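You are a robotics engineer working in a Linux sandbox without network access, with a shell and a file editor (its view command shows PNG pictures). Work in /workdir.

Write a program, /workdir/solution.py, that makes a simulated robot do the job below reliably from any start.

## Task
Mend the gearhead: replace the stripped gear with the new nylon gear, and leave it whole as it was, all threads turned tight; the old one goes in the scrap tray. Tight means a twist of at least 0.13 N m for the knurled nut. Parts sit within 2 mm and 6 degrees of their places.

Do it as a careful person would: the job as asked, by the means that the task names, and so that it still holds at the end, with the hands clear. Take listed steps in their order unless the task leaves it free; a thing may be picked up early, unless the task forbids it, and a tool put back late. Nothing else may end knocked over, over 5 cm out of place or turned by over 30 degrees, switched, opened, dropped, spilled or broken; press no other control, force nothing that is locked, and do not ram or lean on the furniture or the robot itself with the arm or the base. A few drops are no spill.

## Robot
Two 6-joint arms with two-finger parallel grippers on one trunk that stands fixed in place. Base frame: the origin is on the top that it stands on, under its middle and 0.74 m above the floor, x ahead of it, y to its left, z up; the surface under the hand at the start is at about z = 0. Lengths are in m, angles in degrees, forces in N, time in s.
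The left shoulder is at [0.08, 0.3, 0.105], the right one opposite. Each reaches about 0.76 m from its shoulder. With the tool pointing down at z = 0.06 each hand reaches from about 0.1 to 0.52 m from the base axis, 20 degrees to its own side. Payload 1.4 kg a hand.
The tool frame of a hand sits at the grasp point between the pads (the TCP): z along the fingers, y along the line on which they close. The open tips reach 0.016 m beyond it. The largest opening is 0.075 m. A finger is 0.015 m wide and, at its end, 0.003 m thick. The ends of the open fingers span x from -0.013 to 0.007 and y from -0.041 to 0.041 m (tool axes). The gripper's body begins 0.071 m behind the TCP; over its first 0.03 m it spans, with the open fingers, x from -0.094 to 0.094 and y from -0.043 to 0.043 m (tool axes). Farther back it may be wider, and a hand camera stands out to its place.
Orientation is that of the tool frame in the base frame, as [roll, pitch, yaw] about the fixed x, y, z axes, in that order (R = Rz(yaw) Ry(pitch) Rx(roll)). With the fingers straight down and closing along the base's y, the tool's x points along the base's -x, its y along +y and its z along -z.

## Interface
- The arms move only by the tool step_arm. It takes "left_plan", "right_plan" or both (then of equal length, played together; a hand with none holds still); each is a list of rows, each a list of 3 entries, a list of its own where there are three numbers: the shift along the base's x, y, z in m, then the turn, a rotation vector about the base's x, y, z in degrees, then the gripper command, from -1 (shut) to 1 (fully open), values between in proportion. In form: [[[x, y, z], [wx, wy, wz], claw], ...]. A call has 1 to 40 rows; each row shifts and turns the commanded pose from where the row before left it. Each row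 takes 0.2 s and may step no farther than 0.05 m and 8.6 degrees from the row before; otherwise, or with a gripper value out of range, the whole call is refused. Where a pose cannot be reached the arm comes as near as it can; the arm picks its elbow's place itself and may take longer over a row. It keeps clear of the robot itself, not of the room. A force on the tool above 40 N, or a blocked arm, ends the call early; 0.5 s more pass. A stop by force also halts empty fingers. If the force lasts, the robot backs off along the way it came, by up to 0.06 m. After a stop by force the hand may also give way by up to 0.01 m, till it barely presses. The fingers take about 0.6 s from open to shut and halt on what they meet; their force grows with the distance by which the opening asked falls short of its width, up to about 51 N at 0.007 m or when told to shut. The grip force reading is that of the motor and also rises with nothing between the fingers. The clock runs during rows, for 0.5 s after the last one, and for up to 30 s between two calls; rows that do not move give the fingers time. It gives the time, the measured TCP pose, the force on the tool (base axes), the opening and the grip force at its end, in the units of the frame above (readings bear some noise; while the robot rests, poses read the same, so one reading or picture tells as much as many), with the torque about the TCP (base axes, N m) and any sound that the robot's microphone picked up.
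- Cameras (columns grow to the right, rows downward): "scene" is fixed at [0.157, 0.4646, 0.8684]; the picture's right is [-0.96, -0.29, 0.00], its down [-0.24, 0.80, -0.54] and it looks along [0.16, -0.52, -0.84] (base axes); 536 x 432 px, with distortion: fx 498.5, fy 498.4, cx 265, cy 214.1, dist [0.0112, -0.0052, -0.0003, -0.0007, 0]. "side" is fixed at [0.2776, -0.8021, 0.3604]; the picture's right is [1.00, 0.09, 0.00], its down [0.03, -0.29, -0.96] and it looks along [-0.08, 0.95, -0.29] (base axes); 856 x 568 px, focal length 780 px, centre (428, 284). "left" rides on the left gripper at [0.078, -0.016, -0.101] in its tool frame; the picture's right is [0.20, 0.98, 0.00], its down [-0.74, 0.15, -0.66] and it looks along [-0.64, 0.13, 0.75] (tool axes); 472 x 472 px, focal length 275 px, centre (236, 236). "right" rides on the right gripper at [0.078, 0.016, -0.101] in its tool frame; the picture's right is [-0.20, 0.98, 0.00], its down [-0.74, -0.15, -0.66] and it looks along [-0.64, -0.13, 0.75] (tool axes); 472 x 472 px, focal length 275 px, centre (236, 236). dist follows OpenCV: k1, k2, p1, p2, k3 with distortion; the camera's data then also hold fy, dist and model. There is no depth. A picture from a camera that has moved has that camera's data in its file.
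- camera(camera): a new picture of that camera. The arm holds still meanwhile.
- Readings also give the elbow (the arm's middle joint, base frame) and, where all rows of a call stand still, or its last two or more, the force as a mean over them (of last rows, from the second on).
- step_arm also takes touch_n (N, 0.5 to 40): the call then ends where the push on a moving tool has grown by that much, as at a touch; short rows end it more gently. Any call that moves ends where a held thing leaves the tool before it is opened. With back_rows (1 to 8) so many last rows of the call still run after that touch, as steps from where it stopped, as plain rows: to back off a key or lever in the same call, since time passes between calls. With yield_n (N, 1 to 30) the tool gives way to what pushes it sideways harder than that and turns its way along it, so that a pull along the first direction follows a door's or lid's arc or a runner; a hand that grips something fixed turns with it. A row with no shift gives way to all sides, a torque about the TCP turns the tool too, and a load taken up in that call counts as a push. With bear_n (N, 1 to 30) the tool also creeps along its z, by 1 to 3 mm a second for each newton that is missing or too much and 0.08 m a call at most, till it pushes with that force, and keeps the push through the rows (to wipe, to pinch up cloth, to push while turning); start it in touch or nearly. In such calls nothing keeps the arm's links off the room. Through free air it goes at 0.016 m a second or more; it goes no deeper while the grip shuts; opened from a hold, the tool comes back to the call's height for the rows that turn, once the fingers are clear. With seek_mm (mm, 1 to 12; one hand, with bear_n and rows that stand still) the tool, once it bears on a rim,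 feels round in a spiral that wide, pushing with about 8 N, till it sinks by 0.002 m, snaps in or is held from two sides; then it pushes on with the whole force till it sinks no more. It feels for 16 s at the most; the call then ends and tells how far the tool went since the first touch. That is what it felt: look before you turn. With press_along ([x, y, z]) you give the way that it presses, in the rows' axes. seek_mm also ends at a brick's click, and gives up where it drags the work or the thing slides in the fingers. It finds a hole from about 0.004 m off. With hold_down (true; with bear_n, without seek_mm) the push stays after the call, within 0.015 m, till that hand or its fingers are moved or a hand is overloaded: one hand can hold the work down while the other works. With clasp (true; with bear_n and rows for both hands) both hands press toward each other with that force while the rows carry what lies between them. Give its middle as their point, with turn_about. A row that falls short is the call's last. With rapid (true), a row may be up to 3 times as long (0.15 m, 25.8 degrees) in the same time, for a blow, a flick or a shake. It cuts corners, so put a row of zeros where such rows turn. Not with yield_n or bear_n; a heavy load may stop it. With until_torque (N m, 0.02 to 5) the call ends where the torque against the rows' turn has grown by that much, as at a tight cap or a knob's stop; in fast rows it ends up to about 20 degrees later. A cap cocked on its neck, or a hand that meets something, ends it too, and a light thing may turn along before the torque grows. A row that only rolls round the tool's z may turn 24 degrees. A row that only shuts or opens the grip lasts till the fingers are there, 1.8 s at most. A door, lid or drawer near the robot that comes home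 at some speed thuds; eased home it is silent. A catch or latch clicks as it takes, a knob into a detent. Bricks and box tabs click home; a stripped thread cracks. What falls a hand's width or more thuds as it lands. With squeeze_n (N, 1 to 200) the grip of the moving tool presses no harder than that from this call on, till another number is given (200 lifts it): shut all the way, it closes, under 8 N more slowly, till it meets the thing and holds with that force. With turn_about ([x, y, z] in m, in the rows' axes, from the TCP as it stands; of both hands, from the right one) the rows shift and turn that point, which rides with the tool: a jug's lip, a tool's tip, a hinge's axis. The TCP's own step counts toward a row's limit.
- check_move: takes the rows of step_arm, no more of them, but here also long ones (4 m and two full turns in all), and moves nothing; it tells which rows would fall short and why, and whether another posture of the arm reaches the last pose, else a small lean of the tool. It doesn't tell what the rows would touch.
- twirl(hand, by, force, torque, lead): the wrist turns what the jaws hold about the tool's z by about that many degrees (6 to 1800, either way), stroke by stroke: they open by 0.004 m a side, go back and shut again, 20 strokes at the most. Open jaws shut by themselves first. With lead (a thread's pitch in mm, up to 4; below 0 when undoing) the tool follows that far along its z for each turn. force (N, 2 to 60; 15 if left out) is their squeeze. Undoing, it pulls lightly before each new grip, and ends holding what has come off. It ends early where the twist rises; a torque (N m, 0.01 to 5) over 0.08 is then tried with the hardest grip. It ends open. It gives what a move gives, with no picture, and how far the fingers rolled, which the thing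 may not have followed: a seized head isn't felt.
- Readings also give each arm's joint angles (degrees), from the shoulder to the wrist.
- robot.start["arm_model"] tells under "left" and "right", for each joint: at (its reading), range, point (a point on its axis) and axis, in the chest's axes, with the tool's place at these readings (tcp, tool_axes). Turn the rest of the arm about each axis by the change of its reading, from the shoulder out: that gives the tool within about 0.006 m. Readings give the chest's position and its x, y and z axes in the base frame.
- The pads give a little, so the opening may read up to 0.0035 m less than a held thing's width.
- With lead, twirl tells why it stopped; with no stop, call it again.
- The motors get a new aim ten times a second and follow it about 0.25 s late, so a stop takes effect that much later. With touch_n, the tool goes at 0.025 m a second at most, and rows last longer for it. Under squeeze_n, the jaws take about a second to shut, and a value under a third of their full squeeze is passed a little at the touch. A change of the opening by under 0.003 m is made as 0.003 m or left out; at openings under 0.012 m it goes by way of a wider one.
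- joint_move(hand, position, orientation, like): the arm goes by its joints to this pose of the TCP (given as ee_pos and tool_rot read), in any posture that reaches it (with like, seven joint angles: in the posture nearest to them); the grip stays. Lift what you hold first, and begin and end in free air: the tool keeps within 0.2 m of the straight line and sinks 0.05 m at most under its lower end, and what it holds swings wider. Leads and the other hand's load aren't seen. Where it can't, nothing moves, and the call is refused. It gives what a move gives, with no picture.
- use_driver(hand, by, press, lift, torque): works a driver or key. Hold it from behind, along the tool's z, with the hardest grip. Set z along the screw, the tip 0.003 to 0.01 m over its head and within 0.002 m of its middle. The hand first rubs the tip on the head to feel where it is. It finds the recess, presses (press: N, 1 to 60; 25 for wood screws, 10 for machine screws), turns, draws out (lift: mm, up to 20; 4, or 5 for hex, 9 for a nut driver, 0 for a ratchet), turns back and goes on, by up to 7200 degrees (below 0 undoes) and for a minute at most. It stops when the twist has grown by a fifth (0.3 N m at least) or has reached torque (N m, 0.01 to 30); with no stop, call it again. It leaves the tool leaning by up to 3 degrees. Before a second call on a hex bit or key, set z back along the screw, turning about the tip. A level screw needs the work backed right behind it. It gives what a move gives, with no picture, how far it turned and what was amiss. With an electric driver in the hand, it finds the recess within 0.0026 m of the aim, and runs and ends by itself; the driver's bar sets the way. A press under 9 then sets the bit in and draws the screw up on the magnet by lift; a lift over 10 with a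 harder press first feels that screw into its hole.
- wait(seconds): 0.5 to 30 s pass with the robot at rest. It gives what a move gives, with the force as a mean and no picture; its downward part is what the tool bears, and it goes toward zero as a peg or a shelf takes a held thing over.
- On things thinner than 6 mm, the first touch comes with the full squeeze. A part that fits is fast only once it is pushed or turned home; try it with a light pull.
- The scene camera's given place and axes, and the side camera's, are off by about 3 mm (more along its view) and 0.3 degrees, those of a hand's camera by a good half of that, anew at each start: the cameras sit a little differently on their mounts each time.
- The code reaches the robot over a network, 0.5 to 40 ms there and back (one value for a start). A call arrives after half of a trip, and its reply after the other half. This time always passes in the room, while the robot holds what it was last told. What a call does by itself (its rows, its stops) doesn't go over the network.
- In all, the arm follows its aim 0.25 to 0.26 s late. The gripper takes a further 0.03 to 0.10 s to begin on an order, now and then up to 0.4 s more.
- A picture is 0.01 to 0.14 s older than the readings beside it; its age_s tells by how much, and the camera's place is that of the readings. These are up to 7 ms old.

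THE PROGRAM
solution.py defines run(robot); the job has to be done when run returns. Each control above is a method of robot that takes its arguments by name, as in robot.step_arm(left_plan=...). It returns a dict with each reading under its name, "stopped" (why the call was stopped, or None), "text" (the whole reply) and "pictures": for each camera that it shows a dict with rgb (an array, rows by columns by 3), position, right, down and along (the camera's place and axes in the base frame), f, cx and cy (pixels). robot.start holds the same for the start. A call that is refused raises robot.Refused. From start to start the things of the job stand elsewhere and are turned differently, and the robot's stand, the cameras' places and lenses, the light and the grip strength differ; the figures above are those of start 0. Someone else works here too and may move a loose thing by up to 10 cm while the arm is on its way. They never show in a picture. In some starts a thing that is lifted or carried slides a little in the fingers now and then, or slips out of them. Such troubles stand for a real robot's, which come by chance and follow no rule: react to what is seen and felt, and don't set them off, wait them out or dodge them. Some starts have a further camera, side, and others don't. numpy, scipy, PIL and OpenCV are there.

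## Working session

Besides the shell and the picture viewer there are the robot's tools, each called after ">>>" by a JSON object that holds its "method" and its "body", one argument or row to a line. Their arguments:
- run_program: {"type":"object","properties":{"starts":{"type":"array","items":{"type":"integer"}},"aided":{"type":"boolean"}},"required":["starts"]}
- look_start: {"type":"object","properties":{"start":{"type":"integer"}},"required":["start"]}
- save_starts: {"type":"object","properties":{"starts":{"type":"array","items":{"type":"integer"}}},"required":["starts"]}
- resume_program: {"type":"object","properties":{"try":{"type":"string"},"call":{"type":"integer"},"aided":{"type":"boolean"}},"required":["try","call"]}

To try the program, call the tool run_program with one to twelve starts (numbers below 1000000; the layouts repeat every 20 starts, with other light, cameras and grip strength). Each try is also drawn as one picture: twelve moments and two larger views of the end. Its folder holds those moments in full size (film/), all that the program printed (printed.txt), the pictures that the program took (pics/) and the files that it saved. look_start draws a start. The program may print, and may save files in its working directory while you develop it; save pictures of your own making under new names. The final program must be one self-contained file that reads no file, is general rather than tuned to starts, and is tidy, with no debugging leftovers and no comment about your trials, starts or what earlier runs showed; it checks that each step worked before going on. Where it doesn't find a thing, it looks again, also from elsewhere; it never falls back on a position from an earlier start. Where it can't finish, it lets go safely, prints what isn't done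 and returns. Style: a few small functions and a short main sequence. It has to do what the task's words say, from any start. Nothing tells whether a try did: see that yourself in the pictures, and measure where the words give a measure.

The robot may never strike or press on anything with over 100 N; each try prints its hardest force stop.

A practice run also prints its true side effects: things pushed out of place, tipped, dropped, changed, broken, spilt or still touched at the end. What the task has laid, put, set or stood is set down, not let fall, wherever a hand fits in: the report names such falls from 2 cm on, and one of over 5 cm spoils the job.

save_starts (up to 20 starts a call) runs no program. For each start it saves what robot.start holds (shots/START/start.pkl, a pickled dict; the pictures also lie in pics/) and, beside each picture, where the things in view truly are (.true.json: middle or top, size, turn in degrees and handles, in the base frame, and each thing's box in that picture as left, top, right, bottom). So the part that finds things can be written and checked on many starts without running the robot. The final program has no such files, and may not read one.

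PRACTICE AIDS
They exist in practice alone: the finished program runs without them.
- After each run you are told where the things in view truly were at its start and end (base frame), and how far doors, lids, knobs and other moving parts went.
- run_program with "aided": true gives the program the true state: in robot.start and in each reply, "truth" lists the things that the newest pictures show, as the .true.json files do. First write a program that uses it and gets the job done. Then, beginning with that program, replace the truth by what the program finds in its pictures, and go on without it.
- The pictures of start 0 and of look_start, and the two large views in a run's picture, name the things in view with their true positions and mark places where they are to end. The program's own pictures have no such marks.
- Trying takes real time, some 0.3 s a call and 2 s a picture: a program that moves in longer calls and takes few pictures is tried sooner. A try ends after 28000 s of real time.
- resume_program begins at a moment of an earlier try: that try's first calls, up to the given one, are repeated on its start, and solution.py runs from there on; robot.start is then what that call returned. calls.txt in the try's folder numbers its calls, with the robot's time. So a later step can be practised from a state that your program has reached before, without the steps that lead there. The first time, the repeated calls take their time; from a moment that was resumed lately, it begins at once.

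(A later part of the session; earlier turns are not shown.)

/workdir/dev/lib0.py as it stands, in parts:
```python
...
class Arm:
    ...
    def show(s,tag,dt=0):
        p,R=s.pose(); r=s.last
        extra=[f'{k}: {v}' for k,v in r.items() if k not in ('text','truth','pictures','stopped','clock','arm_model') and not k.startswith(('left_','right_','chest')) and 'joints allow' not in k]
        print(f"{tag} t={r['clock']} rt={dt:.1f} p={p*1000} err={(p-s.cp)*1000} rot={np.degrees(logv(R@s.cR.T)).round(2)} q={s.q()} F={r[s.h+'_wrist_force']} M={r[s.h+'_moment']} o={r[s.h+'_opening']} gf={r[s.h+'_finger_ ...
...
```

>>> {"method": "run_program", "body": {
  "starts": [7,2,6,16],
  "aided": true
}}

```text
start 7: the program ran to its end; ended at 223 s after 68 calls; force stops 0; side effects: none; picture: runs/010_start7/film.png
truly, at the start (base frame, m): gearhead cover middle [0.32, -0.08, 0.041], turned -90.0 degrees; new nylon gear middle [0.152, -0.1, 0.008], turned 56.0 degrees; output gear middle [0.32, -0.11, 0.051], turned -90.0 degrees; knurled nut middle [0.3, -0.021, 0.06], turned -90.0 degrees; knurled nut middle [0.34, -0.021, 0.06], turned -90.0 degrees; knurled nut middle [0.3, -0.139, 0.06], turned -90.0 degrees; knurled nut middle [0.339, -0.139, 0.06], turned -90.0 degrees; scrap top [0.428, 0.192, 0.004], turned -107.0 degrees; scrap tray middle [0.428, 0.192, 0.018], turned -107.0 degrees; parts tray middle [0.39, -0.41, 0.01], turned -90.0 degrees; gearhead leaflet middle [0.647, -0.122, 0.133], turned -86.0 degrees; taped stock carton middle [0.695, -0.53, 0.055], turned -94.0 degrees
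truly, at the end (base frame, m): gearhead cover middle [0.32, -0.08, 0.041], turned -90.0 degrees; new nylon gear middle [0.152, -0.1, 0.008], turned 56.0 degrees; output gear middle [0.32, -0.11, 0.051], turned -90.0 degrees; knurled nut middle [0.3, -0.021, 0.065], turned -149.0 degrees; knurled nut middle [0.34, -0.021, 0.06], turned -90.0 degrees; knurled nut middle [0.24, -0.084, 0.007], turned 121.0 degrees; knurled nut middle [0.397, -0.121, 0.007], turned 74.0 degrees; scrap top [0.428, 0.192, 0.004], turned -107.0 degrees; scrap tray middle [0.428, 0.192, 0.018], turned -107.0 degrees; gearhead leaflet middle [0.647, -0.122, 0.133], turned -86.0 degrees; parts tray middle [0.39, -0.41, 0.01], turned -90.0 degrees
trouble the fingers have come off a nut

start 2: the program ran to its end; ended at 258 s after 78 calls; force stops 0; side effects: gh nut is still touched; picture: runs/010_start2/film.png
truly, at the start (base frame, m): gearhead cover middle [0.32, -0.03, 0.041], turned -90.0 degrees; new nylon gear middle [0.277, -0.213, 0.008], turned 15.0 degrees; output gear middle [0.32, -0.06, 0.051], turned -90.0 degrees; knurled nut middle [0.3, 0.029, 0.06], turned -90.0 degrees; knurled nut middle [0.34, 0.029, 0.06], turned -90.0 degrees; knurled nut middle [0.3, -0.089, 0.06], turned -90.0 degrees; knurled nut middle [0.339, -0.089, 0.06], turned -90.0 degrees; scrap top [0.337, 0.3, 0.004], turned -68.0 degrees; scrap tray middle [0.337, 0.3, 0.018], turned -68.0 degrees; parts tray middle [0.39, -0.36, 0.01], turned -90.0 degrees; gearhead leaflet middle [0.627, -0.024, 0.133], turned -75.0 degrees; taped stock carton middle [0.695, -0.48, 0.055], turned -94.0 degrees
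truly, at the end (base frame, m): gearhead cover middle [0.32, -0.03, 0.041], turned -90.0 degrees; new nylon gear middle [0.277, -0.213, 0.008], turned 15.0 degrees; output gear middle [0.32, -0.06, 0.051], turned -90.0 degrees; knurled nut middle [0.3, 0.032, 0.072], turned -62.0 degrees; knurled nut middle [0.34, 0.029, 0.06], turned -90.0 degrees; knurled nut middle [0.236, -0.034, 0.007], turned 106.0 degrees; knurled nut middle [0.233, 0.008, 0.007], turned 103.0 degrees; scrap top [0.337, 0.3, 0.004], turned -68.0 degrees; parts tray middle [0.39, -0.36, 0.01], turned -90.0 degrees; scrap tray middle [0.337, 0.3, 0.018], turned -68.0 degrees; gearhead leaflet middle [0.627, -0.024, 0.133], turned -75.0 degrees
trouble a nut does not come off

start 6: the program ran to its end; ended at 107 s after 30 calls; force stops 0; side effects: gh nut is still touched; picture: runs/010_start6/film.png
truly, at the start (base frame, m): gearhead cover middle [0.22, -0.13, 0.041], turned -90.0 degrees; new nylon gear middle [0.218, -0.327, 0.008], turned -65.0 degrees; output gear middle [0.22, -0.16, 0.051], turned -90.0 degrees; knurled nut middle [0.2, -0.071, 0.06], turned -90.0 degrees; knurled nut middle [0.24, -0.071, 0.06], turned -90.0 degrees; knurled nut middle [0.2, -0.189, 0.06], turned -90.0 degrees; knurled nut middle [0.239, -0.189, 0.06], turned -90.0 degrees; scrap top [0.227, 0.215, 0.004], turned -109.0 degrees; gearhead leaflet middle [0.467, -0.133, 0.133], turned -74.0 degrees; scrap tray middle [0.227, 0.215, 0.018], turned -109.0 degrees; parts tray middle [0.29, -0.46, 0.01], turned -90.0 degrees; taped stock carton middle [0.595, -0.58, 0.055], turned -94.0 degrees
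truly, at the end (base frame, m): gearhead cover middle [0.22, -0.13, 0.041], turned -90.0 degrees; new nylon gear middle [0.218, -0.327, 0.008], turned -65.0 degrees; output gear middle [0.22, -0.16, 0.051], turned -90.0 degrees; knurled nut middle [0.201, -0.071, 0.06], turned -90.0 degrees; knurled nut middle [0.24, -0.071, 0.06], turned -90.0 degrees; knurled nut middle [0.202, -0.187, 0.07], turned 98.0 degrees; knurled nut middle [0.24, -0.189, 0.06], turned -90.0 degrees; scrap top [0.227, 0.215, 0.004], turned -109.0 degrees; scrap tray middle [0.227, 0.215, 0.018], turned -109.0 degrees; gearhead leaflet middle [0.467, -0.133, 0.133], turned -74.0 degrees; parts tray middle [0.29, -0.46, 0.01], turned -90.0 degrees
trouble a nut does not come off

start 16: the program ran to its end; ended at 359 s after 137 calls; force stops 0; side effects: none; picture: runs/010_start16/film.png
truly, at the start (base frame, m): gearhead cover middle [0.27, -0.08, 0.041], turned -90.0 degrees; new nylon gear middle [0.37, -0.193, 0.008], turned 20.0 degrees; output gear middle [0.27, -0.11, 0.051], turned -90.0 degrees; knurled nut middle [0.25, -0.021, 0.06], turned -90.0 degrees; knurled nut middle [0.29, -0.021, 0.06], turned -90.0 degrees; knurled nut middle [0.25, -0.139, 0.06], turned -90.0 degrees; knurled nut middle [0.289, -0.139, 0.06], turned -90.0 degrees; scrap top [0.216, 0.151, 0.004], turned -65.0 degrees; parts tray middle [0.34, -0.41, 0.01], turned -90.0 degrees; gearhead leaflet middle [0.556, -0.156, 0.133], turned -87.0 degrees; scrap tray middle [0.216, 0.151, 0.018], turned -65.0 degrees; taped stock carton middle [0.645, -0.53, 0.055], turned -94.0 degrees
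truly, at the end (base frame, m): gearhead cover middle [0.114, -0.077, 0.017], turned -89.0 degrees; brass gear middle [0.27, -0.051, 0.031], turned -90.0 degrees; new nylon gear middle [0.37, -0.193, 0.008], turned 20.0 degrees; output gear middle [0.27, -0.11, 0.051], turned -90.0 degrees; knurled nut middle [0.189, -0.112, 0.007], turned 83.0 degrees; knurled nut middle [0.345, -0.031, 0.007], turned 57.0 degrees; knurled nut middle [0.349, -0.079, 0.007], turned 71.0 degrees; knurled nut middle [0.189, -0.073, 0.007], turned 114.0 degrees; stripped gear middle [0.27, -0.079, 0.039], turned -90.0 degrees; scrap top [0.216, 0.151, 0.004], turned -65.0 degrees; parts tray middle [0.34, -0.41, 0.01], turned -90.0 degrees; scrap tray middle [0.216, 0.151, 0.018], turned -65.0 degrees; gearhead leaflet middle [0.556, -0.156, 0.133], turned -87.0 degrees; taped stock carton middle [0.645, -0.53, 0.055], turned -94.0 degrees
```

```bash
cd /workdir; ls runs; for d in runs/010_*; do echo $d; tail -3 $d/log.txt | cut -c1-200; done
```

```text
002_start0
003_start7
004_start1
004_start13
004_start16
004_start3
004_start4
004_start6
005_start7
006_start7
007_start7
008_start7
009_start7
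010_start16
010_start2
010_start6
010_start7
runs/010_start16
135 step l n10 d[-12.8 399.5  20.8] w[  0.1  -0.7 108.6] g75.0  -> t359/858 [257.9 353.8 128.1] F [-0.4, 0.4, 0.1] Mz -0.05 o75.0 gf0 
136 camera scene
137 camera side
runs/010_start2
78 step l n29 d[-0.   0.   0.6] w[-0. -0.  0.] g0.0  -> t258/566 [301.3  31.7  90.4] F [0.4, 0.5, -0.8] Mz -0.01 o17.2 gf57 
     truth: knurled nut [300, 32, 72] t2 y-62
  # stroke 13 [ 1.73 -3.77  4.17] 0.44
runs/010_start6
30 step r n29 d[ 0.  -0.   0.6] w[-0.  0.  0.] g0.0  -> t107/251 [ 198.9 -184.1   82.8] F [0.9, 0.3, -2.3] Mz -0.07 o17.2 gf55 
     truth: knurled nut [202, -187, 70] t0 y98
  # stroke 13 [-1.2  -1.67  6.66] 1.7
runs/010_start7
68 step r n29 d[ 0.  -0.   0.6] w[0. 0. 0.] g0.0  -> t223/503 [313.9  -5.3  84.3] F [0.5, -0.2, -0.6] Mz -0.02 o0.0 gf36 stopped in row 22 (right hand): the held thing left the tool; the commanded pos
     truth: knurled nut [300, -21, 65] t0 y-149
  # stroke 9 [0. 0. 0.] 0.0
```

```bash
cd /workdir; cat > dev/show.sh <<'E'
#!/bin/bash
# show.sh run [from [to]] : compact log
awk -v a=${2:-0} -v b=${3:-99999} '/^[0-9]+ /{n=$1} n>=a&&n<=b' /workdir/runs/$1/log.txt | sed -E 's/knurled //g; s/ +/ /g; s/\[ /[/g; s/stopped in row.*//; s/gearhead //g' | cut -c1-${W:-170}
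E
chmod +x dev/show.sh; dev/show.sh 010_start6; echo; dev/show.sh 010_start7 48; echo;  dev/show.sh 010_start2 52
```

```text
1 step r n5 d[-137.8 -33. 3.1] w[-0.5 -1.6 -8.5] g75.0 -> t2/3 [259.8 -331.1 123.7] F [1.5, -0.1, 1.3] Mz 0.04 o75.0 gf0 
2 camera right
 # mount share 1.00 n 140 [1.1 0.9 -0.7 -0.2 -0. 0.1]
3 step l n5 d[-136.9 34.1 9.8] w[0.5 -1.3 8.5] g75.0 -> t3/7 [261. 326.7 124.6] F [2.8, 1.3, 1.2] Mz -0.02 o75.0 gf0 
4 camera left
 # mount share 0.99 n 139 [1.2 -3.1 1.7 0.5 0.2 0. ]
5 camera scene
6 camera side
 # share 0.94 n 488 [-6.5 -1.8 -0. 0. 0. -0.4] 0.62661403
7 step r n6 d[-64.6 150.3 0. ] w[-0.1 -0.1 50.2] g27.0 -> t6/17 [194. -181.5 123.4] F [-1.4, -1.9, -1.7] Mz -0.01 o26.6 gf0 
8 camera right
 # locate share 0.97 n 334 [-6.3 10.7 -0.2 -21.5 -27.2 -11.5]
 # at [-24.02 -53.22 124.33]
9 step r n7 d[2.8 -7.7 -2.2] w[2.4 1.1 80.6] g27.0 -> t9/21 [200.6 -186.9 123.3] F [-0.3, -0.6, -0.6] Mz -0.02 o26.6 gf0 
10 camera right
 # locate share 0.93 n 338 [-0.1 -0.8 0.3 -2.5 -0.4 -0.3]
 # at [-17.13 -59.64 125.65]
11 step r n10 d[-0.3 0.7 2.4] w[-2.7 3.2 -159.9] g27.0 -> t11/27 [200.2 -185.6 125.1] F [2.7, 0.7, 1.1] Mz 0.03 o26.6 gf0 
12 camera right
 # locate share 0.99 n 292 [-0.9 -0. -0.2 -0.7 0.2 2.5]
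 # at [-18.02 -57.93 124.84]
13 step r n4 d[0.6 0.6 0.4] w[-0.5 1. -36.1] g27.0 -> t13/30 [199.9 -186. 126.2] F [-0.6, -0.2, -1.1] Mz 0.03 o26.6 gf0 
14 step r n1 d[-0.3 -0. -25.5] w[-0. 0. 0.] g27.0 -> t14/31 [199.8 -185.8 101.5] F [0.6, 0.2, 1.2] Mz 0.0 o26.6 gf0 
15 camera right
 # locate share 0.92 n 197 [-0.4 -0.2 -0. -0.1 1.1 0.8]
 # at [-18.41 -58.94 100.97]
16 step r n3 d[0.3 0.3 -25. ] w[0. -0.1 -0. ] g27.0 -> t15/35 [199.3 -185.1 75.3] F [-0.2, -1.4, 1.2] Mz 0.04 o26.6 gf0 
17 step r n15 d[-0.9 0.1 6. ] w[5.2 -5.3 231.9] g0.0 -> t19/52 [196.8 -186.5 73.1] F [3.2, -0.4, -7.8] Mz 0.0 o16.8 gf55 
 truth: nut [201, -189, 60] t0 y142 | nut [201, -71, 60] t0 y-90 | nut [240, -189, 60] t0 y-90
 # stroke 0 [0.85 0.74 7.98] 0.39
18 step r n29 d[0. -0. 0.6] w[-0. 0. 0.] g0.0 -> t25/76 [197.2 -186.6 72.7] F [2.0, -0.1, -7.2] Mz -0.05 o17.2 gf54 
 truth: nut [200, -189, 61] t0 y14
 # stroke 1 [0.45 0.84 9.02] 0.49
19 step r n29 d[0. -0. 0.6] w[-0. 0. 0.] g0.0 -> t32/99 [197.2 -186.3 73.3] F [0.9, 0.2, -7.5] Mz 0.0 o17.2 gf55 
 truth: nut [201, -189, 61] t0 y-115
 # stroke 2 [0.46 0.54 9.07] 0.69
20 step r n29 d[0. -0. 0.6] w[-0. 0. 0.] g0.0 -> t39/118 [197.2 -186.7 74.1] F [1.3, -0.7, -8.2] Mz -0.03 o17.2 gf55 
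 truth: nut [201, -189, 62] t0 y115
 # stroke 3 [0.46 0.94 8.91] 0.78
21 step r n29 d[0. -0. 0.6] w[-0. 0. 0.] g0.0 -> t46/132 [197.6 -187.2 74.1] F [1.2, 0.3, -7.4] Mz -0.01 o17.2 gf55 
 truth: nut [201, -189, 63] t0 y-12
 # stroke 4 [0.06 1.44 9.56] 0.39
22 step r n29 d[0. -0. 0.6] w[-0. 0. 0.] g0.0 -> t52/145 [198. -186.7 74.7] F [1.9, 0.5, -6.4] Mz -0.06 o17.2 gf55 
 truth: nut [201, -189, 63] t0 y-140
 # stroke 5 [-0.33 0.94 9.6 ] 0.69
23 step r n29 d[0. -0. 0.6] w[-0. 0. 0.] g0.0 -> t59/157 [197.1 -186.7 75.2] F [0.6, -2.1, -9.2] Mz 0.01 o17.2 gf55 
 truth: nut [201, -189, 64] t0 y91
 # stroke 6 [0.57 0.94 9.75] 0.48
24 step r n29 d[0. -0. 0.6] w[-0. 0. 0.] g0.0 -> t66/173 [196.8 -186.6 75.8] F [2.2, -0.3, -6.9] Mz -0.01 o17.0 gf55 
 truth: nut [201, -189, 65] t0 y-39
 # stroke 7 [0.88 0.84 9.79] 0.89
25 step r n29 d[0. -0. 0.6] w[-0. 0. 0.] g0.0 -> t73/187 [197.9 -185.9 81.3] F [0.2, 0.1, -0.2] Mz 0.01 o17.2 gf55 
 truth: nut [200, -188, 71] t1 y-167
 # stroke 8 [-0.22 0.14 4.94] 0.5
26 step r n29 d[0. -0. 0.6] w[-0. 0. 0.] g0.0 -> t80/201 [197.7 -183.9 81.4] F [-0.5, 0.4, 0.1] Mz -0.07 o17.2 gf55 
 truth: nut [201, -187, 71] t1 y-163
 # stroke 9 [-0.02 -1.86 5.48] 1.33
27 step r n29 d[0. -0. 0.6] w[-0. 0. 0.] g0.0 -> t86/215 [197.7 -186.1 80.6] F [0.2, 0.6, -1.4] Mz -0.05 o17.0 gf55 
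 truth: nut [201, -189, 69] t1 y-161
 # stroke 10 [-0.01 0.33 6.92] 1.51
28 step r n29 d[0. -0. 0.6] w[-0. 0. 0.] g0.0 -> t93/228 [198.2 -185.1 83.2] F [-0.5, -1.0, -2.3] Mz 0.01 o17.0 gf56 
 truth: nut [201, -188, 72] t1 y80
 # stroke 11 [-0.51 -0.67 4.97] 0.69
29 step r n29 d[0. -0. 0.6] w[-0. 0. 0.] g0.0 -> t100/239 [198.6 -184.9 81.4] F [0.7, 0.6, -0.8] Mz -0.07 o17.2 gf56 
 truth: nut [202, -187, 69] t0 y88
 # stroke 12 [-0.9 -0.87 7.41] 1.29
30 step r n29 d[0. -0. 0.6] w[-0. 0. 0.] g0.0 -> t107/251 [198.9 -184.1 82.8] F [0.9, 0.3, -2.3] Mz -0.07 o17.2 gf55 
 truth: nut [202, -187, 70] t0 y98
 # stroke 13 [-1.2 -1.67 6.66] 1.7

48 camera right
 truth: nut [339, -21, 60] t0 y-90
 # locate share 0.82 n 169 [-0.2 -0.2 -0.2 -0.7 1. 0.5]
 # at [78.39 -40.67 125.21]
 # spot [404. -120. 0.] 0.0 0 25
49 step r n4 d[-0.1 0.9 -91.2] w[0. -0.1 -0. ] g0.0 -> t149/348 [398.2 -118.1 36. ] F [-0.1, -0.6, -0.4] Mz -0.02 o17.0 gf51 
 truth: nut [397, -121, 23] t1 y74
50 step r n4 d[-0.1 0.1 -16. ] w[0. -0. 0.] g0.0 -> t150/351 [397.9 -118.3 19.6] F [0.3, -0.3, 3.0] Mz 0.02 o17.0 gf52 
 truth: nut [397, -121, 7] t1 y74
 # set down -0.51
51 step r n3 d[0.7 0.4 3.5] w[0.2 0. -0.4] g29.5 -> t152/352 [398.1 -118.3 20.1] F [-1.69, -0.9, -0.76] Mz 0.03 o28.9 gf0 
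 truth: nut [397, -121, 7] t0 y74
52 step r n10 d[-98.6 100.5 107. ] w[-0.6 -0.9 101.5] g27.0 -> t154/356 [299.4 -20.3 126.4] F [1.5, 2.9, 0.7] Mz -0.05 o25.9 gf0 
53 camera right
 truth: nut [300, -21, 60] t0 y-90
 # locate share 0.93 n 260 [0.1 -0.5 -0.8 -4.2 2.3 -3.9]
 # at [-19.27 55.79 123.8 ]
54 step r n12 d[1.4 1.8 0.8] w[1.3 1.2 -195.8] g27.0 -> t157/360 [300. -17.1 127.3] F [0.4, 0.3, 0.3] Mz 0.04 o25.9 gf0 
55 step r n1 d[-0.1 0.3 -25.5] w[0. 0. 0.] g27.0 -> t158/361 [298. -18.1 101.1] F [0.1, 1.4, 1.5] Mz 0.02 o25.9 gf0 
56 camera right
 # locate share 0.89 n 217 [0.2 0.6 0.1 1.5 -1.6 1.1]
 # at [-21.55 57.38 98.65]
57 step r n3 d[-0.6 -0.5 -25. ] w[-0.1 0.1 -0.1] g27.0 -> t159/364 [298.6 -17.7 80.2] F [0.9, 1.0, 1.7] Mz 0.0 o25.9 gf0 
58 step r n1 d[0.9 1.1 -2.3] w[-0.1 0.1 0.3] g27.0 -> t160/365 [299.9 -16.9 77.2] F [-0.9, -0.2, 0.4] Mz 0.02 o25.9 gf0 
59 step r n15 d[-1.4 -1.8 12.1] w[-2.1 -2.9 231.7] g0.0 -> t163/380 [299.4 -17.3 79.5] F [1.2, -1.6, -4.0] Mz -0.01 o17.0 gf51 
 truth: nut [301, -21, 60] t0 y142 | nut [340, -21, 60] t0 y-90
 # stroke 0 [-0.08 0.35 7.26] 1.0
60 step r n29 d[0. -0. 0.6] w[0. 0. 0.] g0.0 -> t170/400 [298.3 -17.7 77.7] F [0.1, -1.2, -5.9] Mz -0.01 o17.4 gf51 
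 truth: nut [301, -21, 61] t0 y13
 # stroke 1 [1.02 0.74 9.7 ] 0.9
61 step r n29 d[0. -0. 0.6] w[0. 0. 0.] g0.0 -> t177/424 [300.2 -17.4 78.7] F [2.0, 3.3, -4.0] Mz -0.07 o17.0 gf51 
 truth: nut [301, -21, 61] t0 y-118
 # stroke 2 [-0.87 0.44 9.35] 1.0
62 step r n29 d[0. -0. 0.6] w[0. 0. 0.] g0.0 -> t184/441 [298.2 -16.9 79.3] F [0.1, 0.1, -5.0] Mz -0.01 o17.0 gf51 
 truth: nut [300, -21, 62] t0 y114
 # stroke 3 [1.14 -0.07 9.39] 1.1
63 step r n29 d[0. -0. 0.6] w[0. 0. 0.] g0.0 -> t190/452 [299.3 -17.7 79.8] F [0.3, 0.7, -2.7] Mz -0.02 o17.4 gf51 
 truth: nut [301, -21, 63] t0 y-14
 # stroke 4 [0.04 0.72 9.54] 0.9
64 step r n29 d[0. -0. 0.6] w[0. 0. 0.] g0.0 -> t197/463 [298.8 -17.9 80.5] F [0.6, 0.8, -3.2] Mz 0.02 o17.0 gf51 
 truth: nut [301, -21, 63] t0 y-144
 # stroke 5 [0.55 0.91 9.48] 1.1
65 step r n29 d[0. -0. 0.6] w[0. 0. 0.] g0.0 -> t204/474 [298.8 -17.7 80.9] F [-0.5, -1.3, -1.0] Mz 0.0 o17.0 gf51 
 truth: nut [301, -21, 64] t0 y88
 # stroke 6 [0.55 0.7 9.73] 1.1
66 step r n29 d[0. -0. 0.6] w[0. 0. 0.] g0.0 -> t211/484 [298.1 -17.4 82.6] F [-0.4, 1.3, -4.4] Mz 0.01 o17.0 gf51 
 truth: nut [301, -21, 65] t0 y-39
 # stroke 7 [1.26 0.39 8.67] 0.9
67 step r n29 d[0. -0. 0.6] w[0. 0. 0.] g0.0 -> t217/494 [297.8 -17.9 87.7] F [-0.1, -1.1, -1.0] Mz 0.01 o17.4 gf51 
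 truth: nut [299, -22, 70] t1 y-167
 # stroke 8 [1.57 0.88 4.22] 0.7
68 step r n29 d[0. -0. 0.6] w[0. 0. 0.] g0.0 -> t223/503 [313.9 -5.3 84.3] F [0.5, -0.2, -0.6] Mz -0.02 o0.0 gf36 
 truth: nut [300, -21, 65] t0 y-149
 # stroke 9 [0. 0. 0.] 0.0

52 step r n3 d[1.6 -2.5 4.2] w[0.1 0.2 -0.6] g29.5 -> t153/352 [237.1 17.8 21.3] F [0.75, 1.96, -0.37] Mz 0.01 o30.0 gf0 
 truth: nut [233, 8, 7] t0 y103
53 step r n11 d[21.6 -365.6 103.3] w[-1.7 0. -69.5] g29.5 -> t156/356 [258.5 -347.9 126.1] F [-3.9, 1.0, -2.3] Mz -0.02 o30.0 gf0 
54 step l n8 d[40.9 -291.6 0. ] w[-0.2 -0.1 -55.9] g27.0 -> t158/359 [301.3 37.6 124.8] F [-3.3, 3.9, -2.5] Mz 0.01 o27.4 gf0 
55 camera left
 # locate share 0.95 n 287 [3.5 10. -0.9 16.1 -12.9 -25.4]
 # at [-15.54 67.93 123.98]
56 step l n7 d[-1.9 -10.2 1.8] w[-0.7 1.6 81.4] g27.0 -> t161/363 [299.8 28.2 125.1] F [2.9, -3.6, 2.1] Mz -0.06 o27.4 gf0 
57 camera left
 # locate share 0.77 n 213 [-3.1 0.6 -0.3 1.1 1.9 -7.8]
 # at [-21.62 59.22 122.93]
58 step l n10 d[-2.4 3.9 -1.5] w[-2. -1.9 -159.5] g27.0 -> t163/367 [298.2 32.5 123.8] F [3.0, -3.7, 0.6] Mz 0.0 o27.4 gf0 
59 camera left
 # locate share 0.74 n 242 [-1.6 2.4 -1.1 3.3 2.4 8.4]
 # at [-19.23 61.78 122.21]
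60 step l n4 d[2.3 -2.1 2.1] w[-0.7 -0.6 -36.5] g27.0 -> t165/370 [299.6 30.3 126.2] F [2.1, -2.8, 2.0] Mz 0.02 o27.4 gf0 
61 step l n1 d[-0.3 -0.1 -25.5] w[-0. 0. -0.] g27.0 -> t165/372 [298.5 29.6 100.6] F [1.7, -1.6, 1.2] Mz 0.02 o27.4 gf0 
62 camera left
 # locate share 0.65 n 221 [-0.5 0.5 0.6 1.3 0. -2.9]
 # at [-20.22 59.41 98.67]
63 step l n3 d[0.6 -1.2 -25.7] w[-0.1 0. 0.2] g27.0 -> t166/374 [300.1 28.8 78.6] F [0.5, 0.4, 0.1] Mz -0.05 o27.4 gf0 
64 step l n1 d[-0.6 0.1 -1.6] w[0.2 0.2 0. ] g27.0 -> t167/375 [299.1 29.4 77. ] F [-0.2, -0.5, -0.1] Mz 0.02 o27.4 gf0 
65 step l n15 d[4.4 -1.1 11.4] w[2. 4.2 231.9] g0.0 -> t171/390 [301.7 28.6 78. ] F [-0.4, 0.1, -2.6] Mz -0.03 o16.8 gf57 
 truth: nut [301, 29, 60] t0 y141 | nut [340, 29, 60] t0 y-90
 # stroke 0 [1.35 -0.76 8.16] 0.65
66 step l n29 d[-0. 0. 0.6] w[-0. -0. 0.] g0.0 -> t178/411 [301.3 29.1 76.1] F [-1.2, 0.9, -5.7] Mz -0.02 o17.2 gf58 
 truth: nut [301, 29, 61] t0 y14
 # stroke 1 [1.75 -1.25 10.71] 0.45
67 step l n29 d[-0. 0. 0.6] w[-0. -0. 0.] g0.0 -> t184/433 [301.3 28.8 76.7] F [-1.6, 0.3, -6.5] Mz 0.04 o17.2 gf57 
 truth: nut [301, 29, 61] t0 y-116
 # stroke 2 [1.75 -0.95 10.75] 0.65
68 step l n29 d[-0. 0. 0.6] w[-0. -0. 0.] g0.0 -> t191/448 [301.7 29. 76.8] F [-0.4, 0.0, -3.7] Mz -0.01 o17.2 gf57 
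 truth: nut [301, 29, 62] t0 y114
 # stroke 3 [1.35 -1.14 11.3 ] 0.65
69 step l n29 d[-0. 0. 0.6] w[-0. -0. 0.] g0.0 -> t198/460 [301.4 29.3 77.2] F [-0.3, -0.3, -5.8] Mz 0.01 o17.2 gf57 
 truth: nut [301, 29, 63] t0 y-14
 # stroke 4 [1.65 -1.43 11.55] 0.65
70 step l n29 d[-0. 0. 0.6] w[-0. -0. 0.] g0.0 -> t204/471 [301.1 28.7 78.3] F [-0.9, 0.4, -5.7] Mz -0.05 o17.2 gf57 
 truth: nut [301, 29, 63] t0 y-142
 # stroke 5 [1.95 -0.82 11.1 ] 0.85
71 step l n29 d[-0. 0. 0.6] w[-0. -0. 0.] g0.0 -> t211/484 [301.5 29.4 79.1] F [-0.9, -0.3, -5.9] Mz 0.0 o17.2 gf57 
 truth: nut [301, 29, 64] t0 y87
 # stroke 6 [1.54 -1.52 10.94] 0.65
72 step l n29 d[-0. 0. 0.6] w[-0. -0. 0.] g0.0 -> t218/495 [301.1 29.1 79.5] F [-1.5, -0.7, -5.7] Mz 0.02 o17.2 gf57 
 truth: nut [301, 29, 65] t0 y-40
 # stroke 7 [1.94 -1.21 11.19] 0.64
73 step l n29 d[-0. 0. 0.6] w[-0. -0. 0.] g0.0 -> t224/507 [301.1 30.2 86.8] F [-0.4, 1.1, 0.2] Mz 0.01 o17.2 gf57 
 truth: nut [300, 31, 72] t0 y-166
 # stroke 8 [1.94 -2.3 4.54] 0.54
74 step l n29 d[-0. 0. 0.6] w[-0. -0. 0.] g0.0 -> t231/518 [301.8 30. 80.7] F [-0.1, 0.2, -0.8] Mz -0.04 o17.2 gf57 
 truth: nut [301, 29, 65] t0 y-164
 # stroke 9 [1.24 -2.1 11.28] 2.54
75 step l n29 d[-0. 0. 0.6] w[-0. -0. 0.] g0.0 -> t238/531 [301.4 31.2 87.4] F [1.0, 0.1, -0.3] Mz -0.04 o17.2 gf57 
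 truth: nut [300, 31, 71] t1 y71
 # stroke 10 [1.64 -3.29 5.23] 0.44
76 step l n29 d[-0. 0. 0.6] w[-0. -0. 0.] g0.0 -> t244/541 [302. 28.4 86.2] F [3.3, -2.3, -0.9] Mz -0.08 o17.2 gf57 
 truth: nut [301, 29, 69] t0 y74
 # stroke 11 [1.04 -0.48 7.08] 1.22
77 step l n29 d[-0. 0. 0.6] w[-0. -0. 0.] g0.0 -> t251/554 [301.5 29.7 84.2] F [-0.1, -0.2, -2.9] Mz -0.03 o17.2 gf57 
 truth: nut [300, 30, 67] t0 y77
 # stroke 12 [1.53 -1.78 9.72] 1.24
78 step l n29 d[-0. 0. 0.6] w[-0. -0. 0.] g0.0 -> t258/566 [301.3 31.7 90.4] F [0.4, 0.5, -0.8] Mz -0.01 o17.2 gf57 
 truth: nut [300, 32, 72] t2 y-62
 # stroke 13 [1.73 -3.77 4.17] 0.44
```

```bash
cd /workdir; ls; ls dev; wc -l dev/*.py; cat dev/c1_geom.py
```

```text
dev
pics
runs
shots
solution.py
start0
summ.py
S1.pkl
__pycache__
build.sh
c1_geom.py
c2_arm.py
c3_model.py
c4_bench.py
c5_job.py
cal1.py
cal2.py
cal3.py
cal4.py
devtools.py
e1.py
e2.py
e3.py
e4.py
e5.py
e6.py
fake.py
fing.pkl
grp.pkl
kin.py
lay.py
lib0.py
off.py
old
show.sh
t1.py
vis0.py
zoom.py
  290 dev/c1_geom.py
  235 dev/c2_arm.py
   81 dev/c3_model.py
   60 dev/c4_bench.py
  205 dev/c5_job.py
   61 dev/cal1.py
   60 dev/cal2.py
   16 dev/cal3.py
   20 dev/cal4.py
   59 dev/devtools.py
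   21 dev/e1.py
   34 dev/e2.py
   46 dev/e3.py
   74 dev/e4.py
   41 dev/e5.py
   21 dev/e6.py
   54 dev/fake.py
   41 dev/kin.py
   14 dev/lay.py
   34 dev/lib0.py
   60 dev/off.py
   25 dev/t1.py
   96 dev/vis0.py
   21 dev/zoom.py
 1669 total
import cv2
import numpy as np
from scipy.spatial.transform import Rotation

MM = 0.001
DEG = np.pi / 180


class Trouble(Exception):
    """A step that did not work out."""


# ---------------------------------------------------------------- poses

def turn(vector):
    return cv2.Rodrigues(np.array(vector, float))[0]


def pose(place=(0, 0, 0), axes=None):
    T = np.eye(4)
    T[:3, 3] = place
    if axes is not None:
        T[:3, :3] = axes
    return T


def level(place, yaw=0.0):
    return pose(place, turn([0, 0, yaw]))


def down(place, yaw):
    """Tool pose with the fingers straight down and the camera looking toward yaw."""
    return level(place, yaw) @ np.diag([-1.0, 1, -1, 1])


def heading(T):
    """The yaw of a level pose or of a tool that points down."""
    return np.arctan2(*T[1::-1, 0] * np.sign(T[2, 2]))


def nudge(T, step):
    """T shifted by step[:3] and turned about its own origin by step[3:]."""
    return pose(T[:3, 3] + step[:3], turn(step[3:6]) @ T[:3, :3])


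def gap(to, start):
    """The step that nudges start onto to."""
    spin = Rotation.from_matrix(to[:3, :3] @ start[:3, :3].T).as_rotvec()
    return np.r_[to[:3, 3] - start[:3, 3], spin]


def raised(T, height):
    return pose([0, 0, height]) @ T


def at_height(T, z):
    return raised(T, z - T[2, 3])


def apply(T, points):
    return np.asarray(points) @ T[:3, :3].T + T[:3, 3]


def inverse(T):
    return np.linalg.inv(T)


def norm(vector):
    return float(np.linalg.norm(vector))


def wrap(angle, period=2 * np.pi):
    return (angle + period / 2) % period - period / 2


def slopes(function, size, step=1e-5):
    """Derivatives at zero of a function of a vector, one column for each entry."""
    base = function(np.zeros(size))
    return np.stack([(function(e * step) - base) / step for e in np.eye(size)], -1)


def doubt(shift_mm, turn_deg):
    """Covariance of a nudge."""
    return np.diag(np.r_[np.ones(3) * shift_mm * MM, np.ones(3) * turn_deg * DEG] ** 2)


# ---------------------------------------------------------------- outlines
# An outline is an array of pairs: a point on an edge and one a little further along it.
# Closed outlines run anticlockwise.

def line(a, b, step=3 * MM):
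    a, b = np.array(a, float), np.array(b, float)
    count = max(2, int(norm(b - a) / step))
    share = (np.arange(count)[:, None] + [0.5, 0.51]) / count
    return a + share[..., None] * (b - a)


def path(corners, step=3 * MM):
    return np.concatenate([line(a, b, step) for a, b in zip(corners, corners[1:])])


def rectangle(x0, x1, y0, y1, z, step=3 * MM):
    return path([(x0, y0, z), (x1, y0, z), (x1, y1, z), (x0, y1, z), (x0, y0, z)], step)


def ring(centre, radius, z, count=16):
    angle = np.arange(count)[:, None] * 2 * np.pi / count + [0, 0.01]
    return np.stack([centre[0] + radius * np.cos(angle), centre[1] + radius * np.sin(angle),
                     np.full_like(angle, z)], -1)


def normals(pairs):
    along = pairs[:, 1, :2] - pairs[:, 0, :2]
    return along[:, ::-1] * [1, -1] / (np.linalg.norm(along, axis=1, keepdims=True) + 1e-12)


def block(centre, half_x, half_y, z0, z1):
    x, y = centre[:2]
    return np.array([[x - half_x, y - half_y, z0], [x + half_x, y + half_y, z1]])


def corners(box):
    return np.stack(np.meshgrid(*box.T), -1).reshape(-1, 3)


class Shape:
    """A thing's edges: tops show from above, feet only on the side toward the eye; blocks hide both."""

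    def __init__(self, tops, feet=(), blocks=()):
        self.pairs = np.concatenate([*tops, *feet])
        self.top = np.arange(len(self.pairs)) < sum(map(len, tops))
        self.blocks = np.reshape(blocks, (-1, 2, 3))

    def shown(self, eye):
        points = self.pairs[:, 0]
        facing = (normals(self.pairs) * (eye - points)[:, :2]).sum(1) > 0
        reach = (self.blocks[None] - points[:, None, None]) / (eye - points + 1e-9)[:, None, None]
        enter, leave = reach.min(2).max(2), reach.max(2).min(2)
        hidden = ((leave > np.maximum(enter, 0) + 0.003) & (enter < 1)).any(1)
        return (self.top | facing) & ~hidden


# ---------------------------------------------------------------- pictures

def sample(image, pixels):
    pixels = np.asarray(pixels, np.float32)
    return cv2.remap(image, pixels[..., 0], pixels[..., 1], cv2.INTER_LINEAR,
                     borderMode=cv2.BORDER_REPLICATE)


class View:
    """A picture with the pose of its camera."""

    def __init__(self, picture):
        self.rgb = picture["rgb"]
        self.image = cv2.GaussianBlur(self.rgb.astype(np.float32), (0, 0), 0.6)
        axes = np.transpose([picture["right"], picture["down"], picture["along"]])
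        self.pose = pose(picture["position"], Rotation.from_matrix(axes).as_matrix())
        self.focal = np.array([picture["f"], picture.get("fy", picture["f"])])
        self.centre = np.array([picture["cx"], picture["cy"]]) - 0.5
        self.lens = picture.get("dist")
        self.blocked = np.ones(self.rgb.shape[:2], np.float32)
        self.blocked[3:-3, 3:-3] = 0

    def project(self, points, camera=None):
        camera = self.pose if camera is None else camera
        local = (points - camera[:3, 3]) @ camera[:3, :3]
        flat = local[..., :2] / np.maximum(local[..., 2:], 1e-3)
        if self.lens is not None:
            k1, k2, p1, p2, k3 = self.lens
            r2 = np.minimum((flat ** 2).sum(-1, keepdims=True), 1)
            skew = 2 * (flat @ [p2, p1])[..., None]
            flat = flat * (1 + r2 * (k1 + r2 * (k2 + r2 * k3)) + skew) + r2 * [p2, p1]
        return flat * self.focal + self.centre

    def free(self, pixels):
        return sample(self.blocked, pixels[None])[0] < 0.5

    def without(self, hulls):
        """A copy in which the things inside these hulls are masked."""
        view = object.__new__(View)
        view.__dict__.update(self.__dict__, blocked=self.blocked.copy())
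        for points in hulls:
            points = points[(points - self.pose[:3, 3]) @ self.pose[:3, 2] > 0.01]
            if len(points):
                outline = cv2.convexHull(np.int32(self.project(points).round()))
                cv2.fillPoly(view.blocked, [outline], 1)
                cv2.polylines(view.blocked, [outline], True, 1, 3)
        return view

    def mask(self, colour):
        """Pixels that are "blue", "red" or "other" than the green mat, by their hue against the mat's."""
        light = np.log(cv2.GaussianBlur(self.image, (0, 0), 0.6) + 6)
        hue = light[..., [0, 2]] - light[..., [1]]
        green = hue[(hue.sum(2) < -0.27) & (hue.max(2) < 0)]
        red, blue = np.moveaxis(hue - (np.median(green, 0) if len(green) else -0.23), 2, 0)
        return np.float32({"blue": (blue - red > 0.07) & (blue > 0.14), "red": red > 0.6,
                           "other": (red + blue > 0.17) | (np.abs(red - blue) > 0.15)}[colour])

    def edges(self, pixels, across, span):
        """Offset to the best edge across each pixel, and its weight."""
        steps = np.arange(-span - 1, span + 1.01, 0.5)
        probes = pixels[:, None] + steps[:, None] * across[:, None]
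        along = (across[:, ::-1] * [1, -1])[:, None]
        profile = sum(sample(self.image, probes + k * along) for k in (-1, 0, 1)) / 3
        slope = np.linalg.norm(profile[:, 2:] - profile[:, :-2], axis=2)
        before, here, after, steps = slope[:, :-2], slope[:, 1:-1], slope[:, 2:], steps[2:-2]
        score = np.sqrt(here) * (here >= np.maximum(before, after)) * np.exp(-0.5 * (steps / span) ** 2)
        best = np.arange(len(pixels)), score.argmax(1)
        bend = np.minimum(before[best] - 2 * here[best] + after[best], -1e-6)
        offset = steps[best[1]] + 0.25 * (before[best] - after[best]) / bend
        found = (score[best] > 0) & (here[best] > 5)
        return np.where(found, offset, 0), np.where(found, np.minimum(here[best] / 20, 1), 0)

    def best_shift(self, pairs, reach):
        """The shift in pixels that lays a drawn outline best on edges of its own direction."""
        if not len(pairs):
            return np.zeros(2)
        gx, gy = (cv2.Sobel(self.image, cv2.CV_32F, *order) / 8 for order in ((1, 0), (0, 1)))
        xx, xy, yy = (gx * gx).sum(2), (gx * gy).sum(2), (gy * gy).sum(2)
        field = cv2.GaussianBlur(np.dstack([xx - yy, 2 * xy]) / (xx + yy + 100)[..., None], (0, 0), 2)
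        nx, ny = normals(pairs).T
        shifts = np.mgrid[-reach:reach + 1:2, -reach:reach + 1:2].reshape(2, -1).T
        score = (sample(field, pairs[:, 0] + shifts[:, None]) * np.c_[nx * nx - ny * ny, 2 * nx * ny]).sum((1, 2))
        return shifts[score.argmax()]

    def measure(self, shape, guesses, spread, spans=(4, 3, 2, 1.5, 1.5)):
        """The fit of a shape from the best of some guesses at its pose."""
        fits = []
        for T in guesses:
            shown = shape.shown(apply(inverse(T), self.pose[:3, 3]))
            fit = Fit(self, lambda x: self.project(apply(nudge(T, x), shape.pairs)), lambda x: shown, spread, spans)
            fit.pose = nudge(T, fit.x)
            fits.append(fit)
        return max(fits, key=lambda fit: fit.count * fit.share)

    def search(self, kind, near, reach):
        """Where a thing of this kind fills a patch of its colour best: a score up to 1 and the pose."""
        steps = np.arange(-reach, reach, kind.margin * 0.7)
        places = np.stack(np.meshgrid(steps, steps, [0]), -1).reshape(-1, 3) + near
        layers = np.dstack([self.mask(kind.colour), 1 - self.blocked])
        core = np.linalg.norm(kind.rim[:, 0, :2], axis=1).min() - kind.margin

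        def cover(points):
            """The shares of points that are in sight, and of those that have the colour."""
            parts = np.array_split(self.project(points), len(points) // 30000 + 1)
            colour, sight = np.moveaxis(np.concatenate([sample(layers, part) for part in parts]), 2, 0)
            return sight.mean(1), (colour * sight).sum(1) / (sight.sum(1) + 0.01)

        places = places[cover(places[:, None] + ring((0, 0), core, kind.rim[0, 0, 2], 8)[:, 0])[1] > 0.5]
        best = 0, None
        for yaw in kind.yaws if len(places) else ():
            rim = apply(level((0, 0, 0), yaw), kind.rim)
            edge, out = places[:, None] + rim[:, 0], np.pad(normals(rim), ((0, 0), (0, 1)))
            outside = edge + kind.margin * out
            outside[((self.pose[:3, 3] - edge) * out).sum(2) > 0, 2] = near[2]
            (seen, filled), (seen_round, spilt) = cover(edge - kind.margin * out), cover(outside)
            score = (filled - spilt) * np.minimum(np.minimum(seen, 1.3 * seen_round) / 0.6, 1)
            if score.max() > best[0]:
                best = score.max(), level(places[score > score.max() - 0.01][:9].mean(0), yaw)
        return best


class Fit:
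    """Parameters that lay an outline on a picture's edges.

    draw(x) gives the outline in pixels, shown(x) the samples in sight, and
    spread is the covariance of x about zero before the picture is seen.
    """

    def __init__(self, view, draw, shown, spread, spans, guess=None):
        root = np.linalg.cholesky(spread)
        x = np.zeros(len(root)) if guess is None else np.array(guess, float)
        for span in spans:
            pairs = draw(x)
            pixels, across = pairs[:, 0], normals(pairs)
            offset, weight = view.edges(pixels, across, span)
            seen = shown(x) & view.free(pixels)
            J = slopes(lambda d: (draw(x + d)[:, 0] * across).sum(1), len(x), 1e-6) @ root
            step = np.zeros(len(x))
            for _ in range(6):
                trust = 0.5 * seen * weight / (1 + ((offset - J @ step) / (0.25 * span)) ** 2) ** 2
                H = J.T @ (J * trust[:, None]) + np.eye(len(x))
                step = np.linalg.solve(H, J.T @ (trust * offset) - np.linalg.solve(root, x))
            x = x + root @ step
        self.x, self.spread = x, root @ np.linalg.inv(H) @ root.T
        self.pixels, self.seen = pixels, seen
        self.hit = seen & (weight > 0) & (np.abs(offset - J @ step) < 0.7)
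        self.count = int(self.hit.sum())
        self.share = self.count / max(seen.sum(), 1)
```

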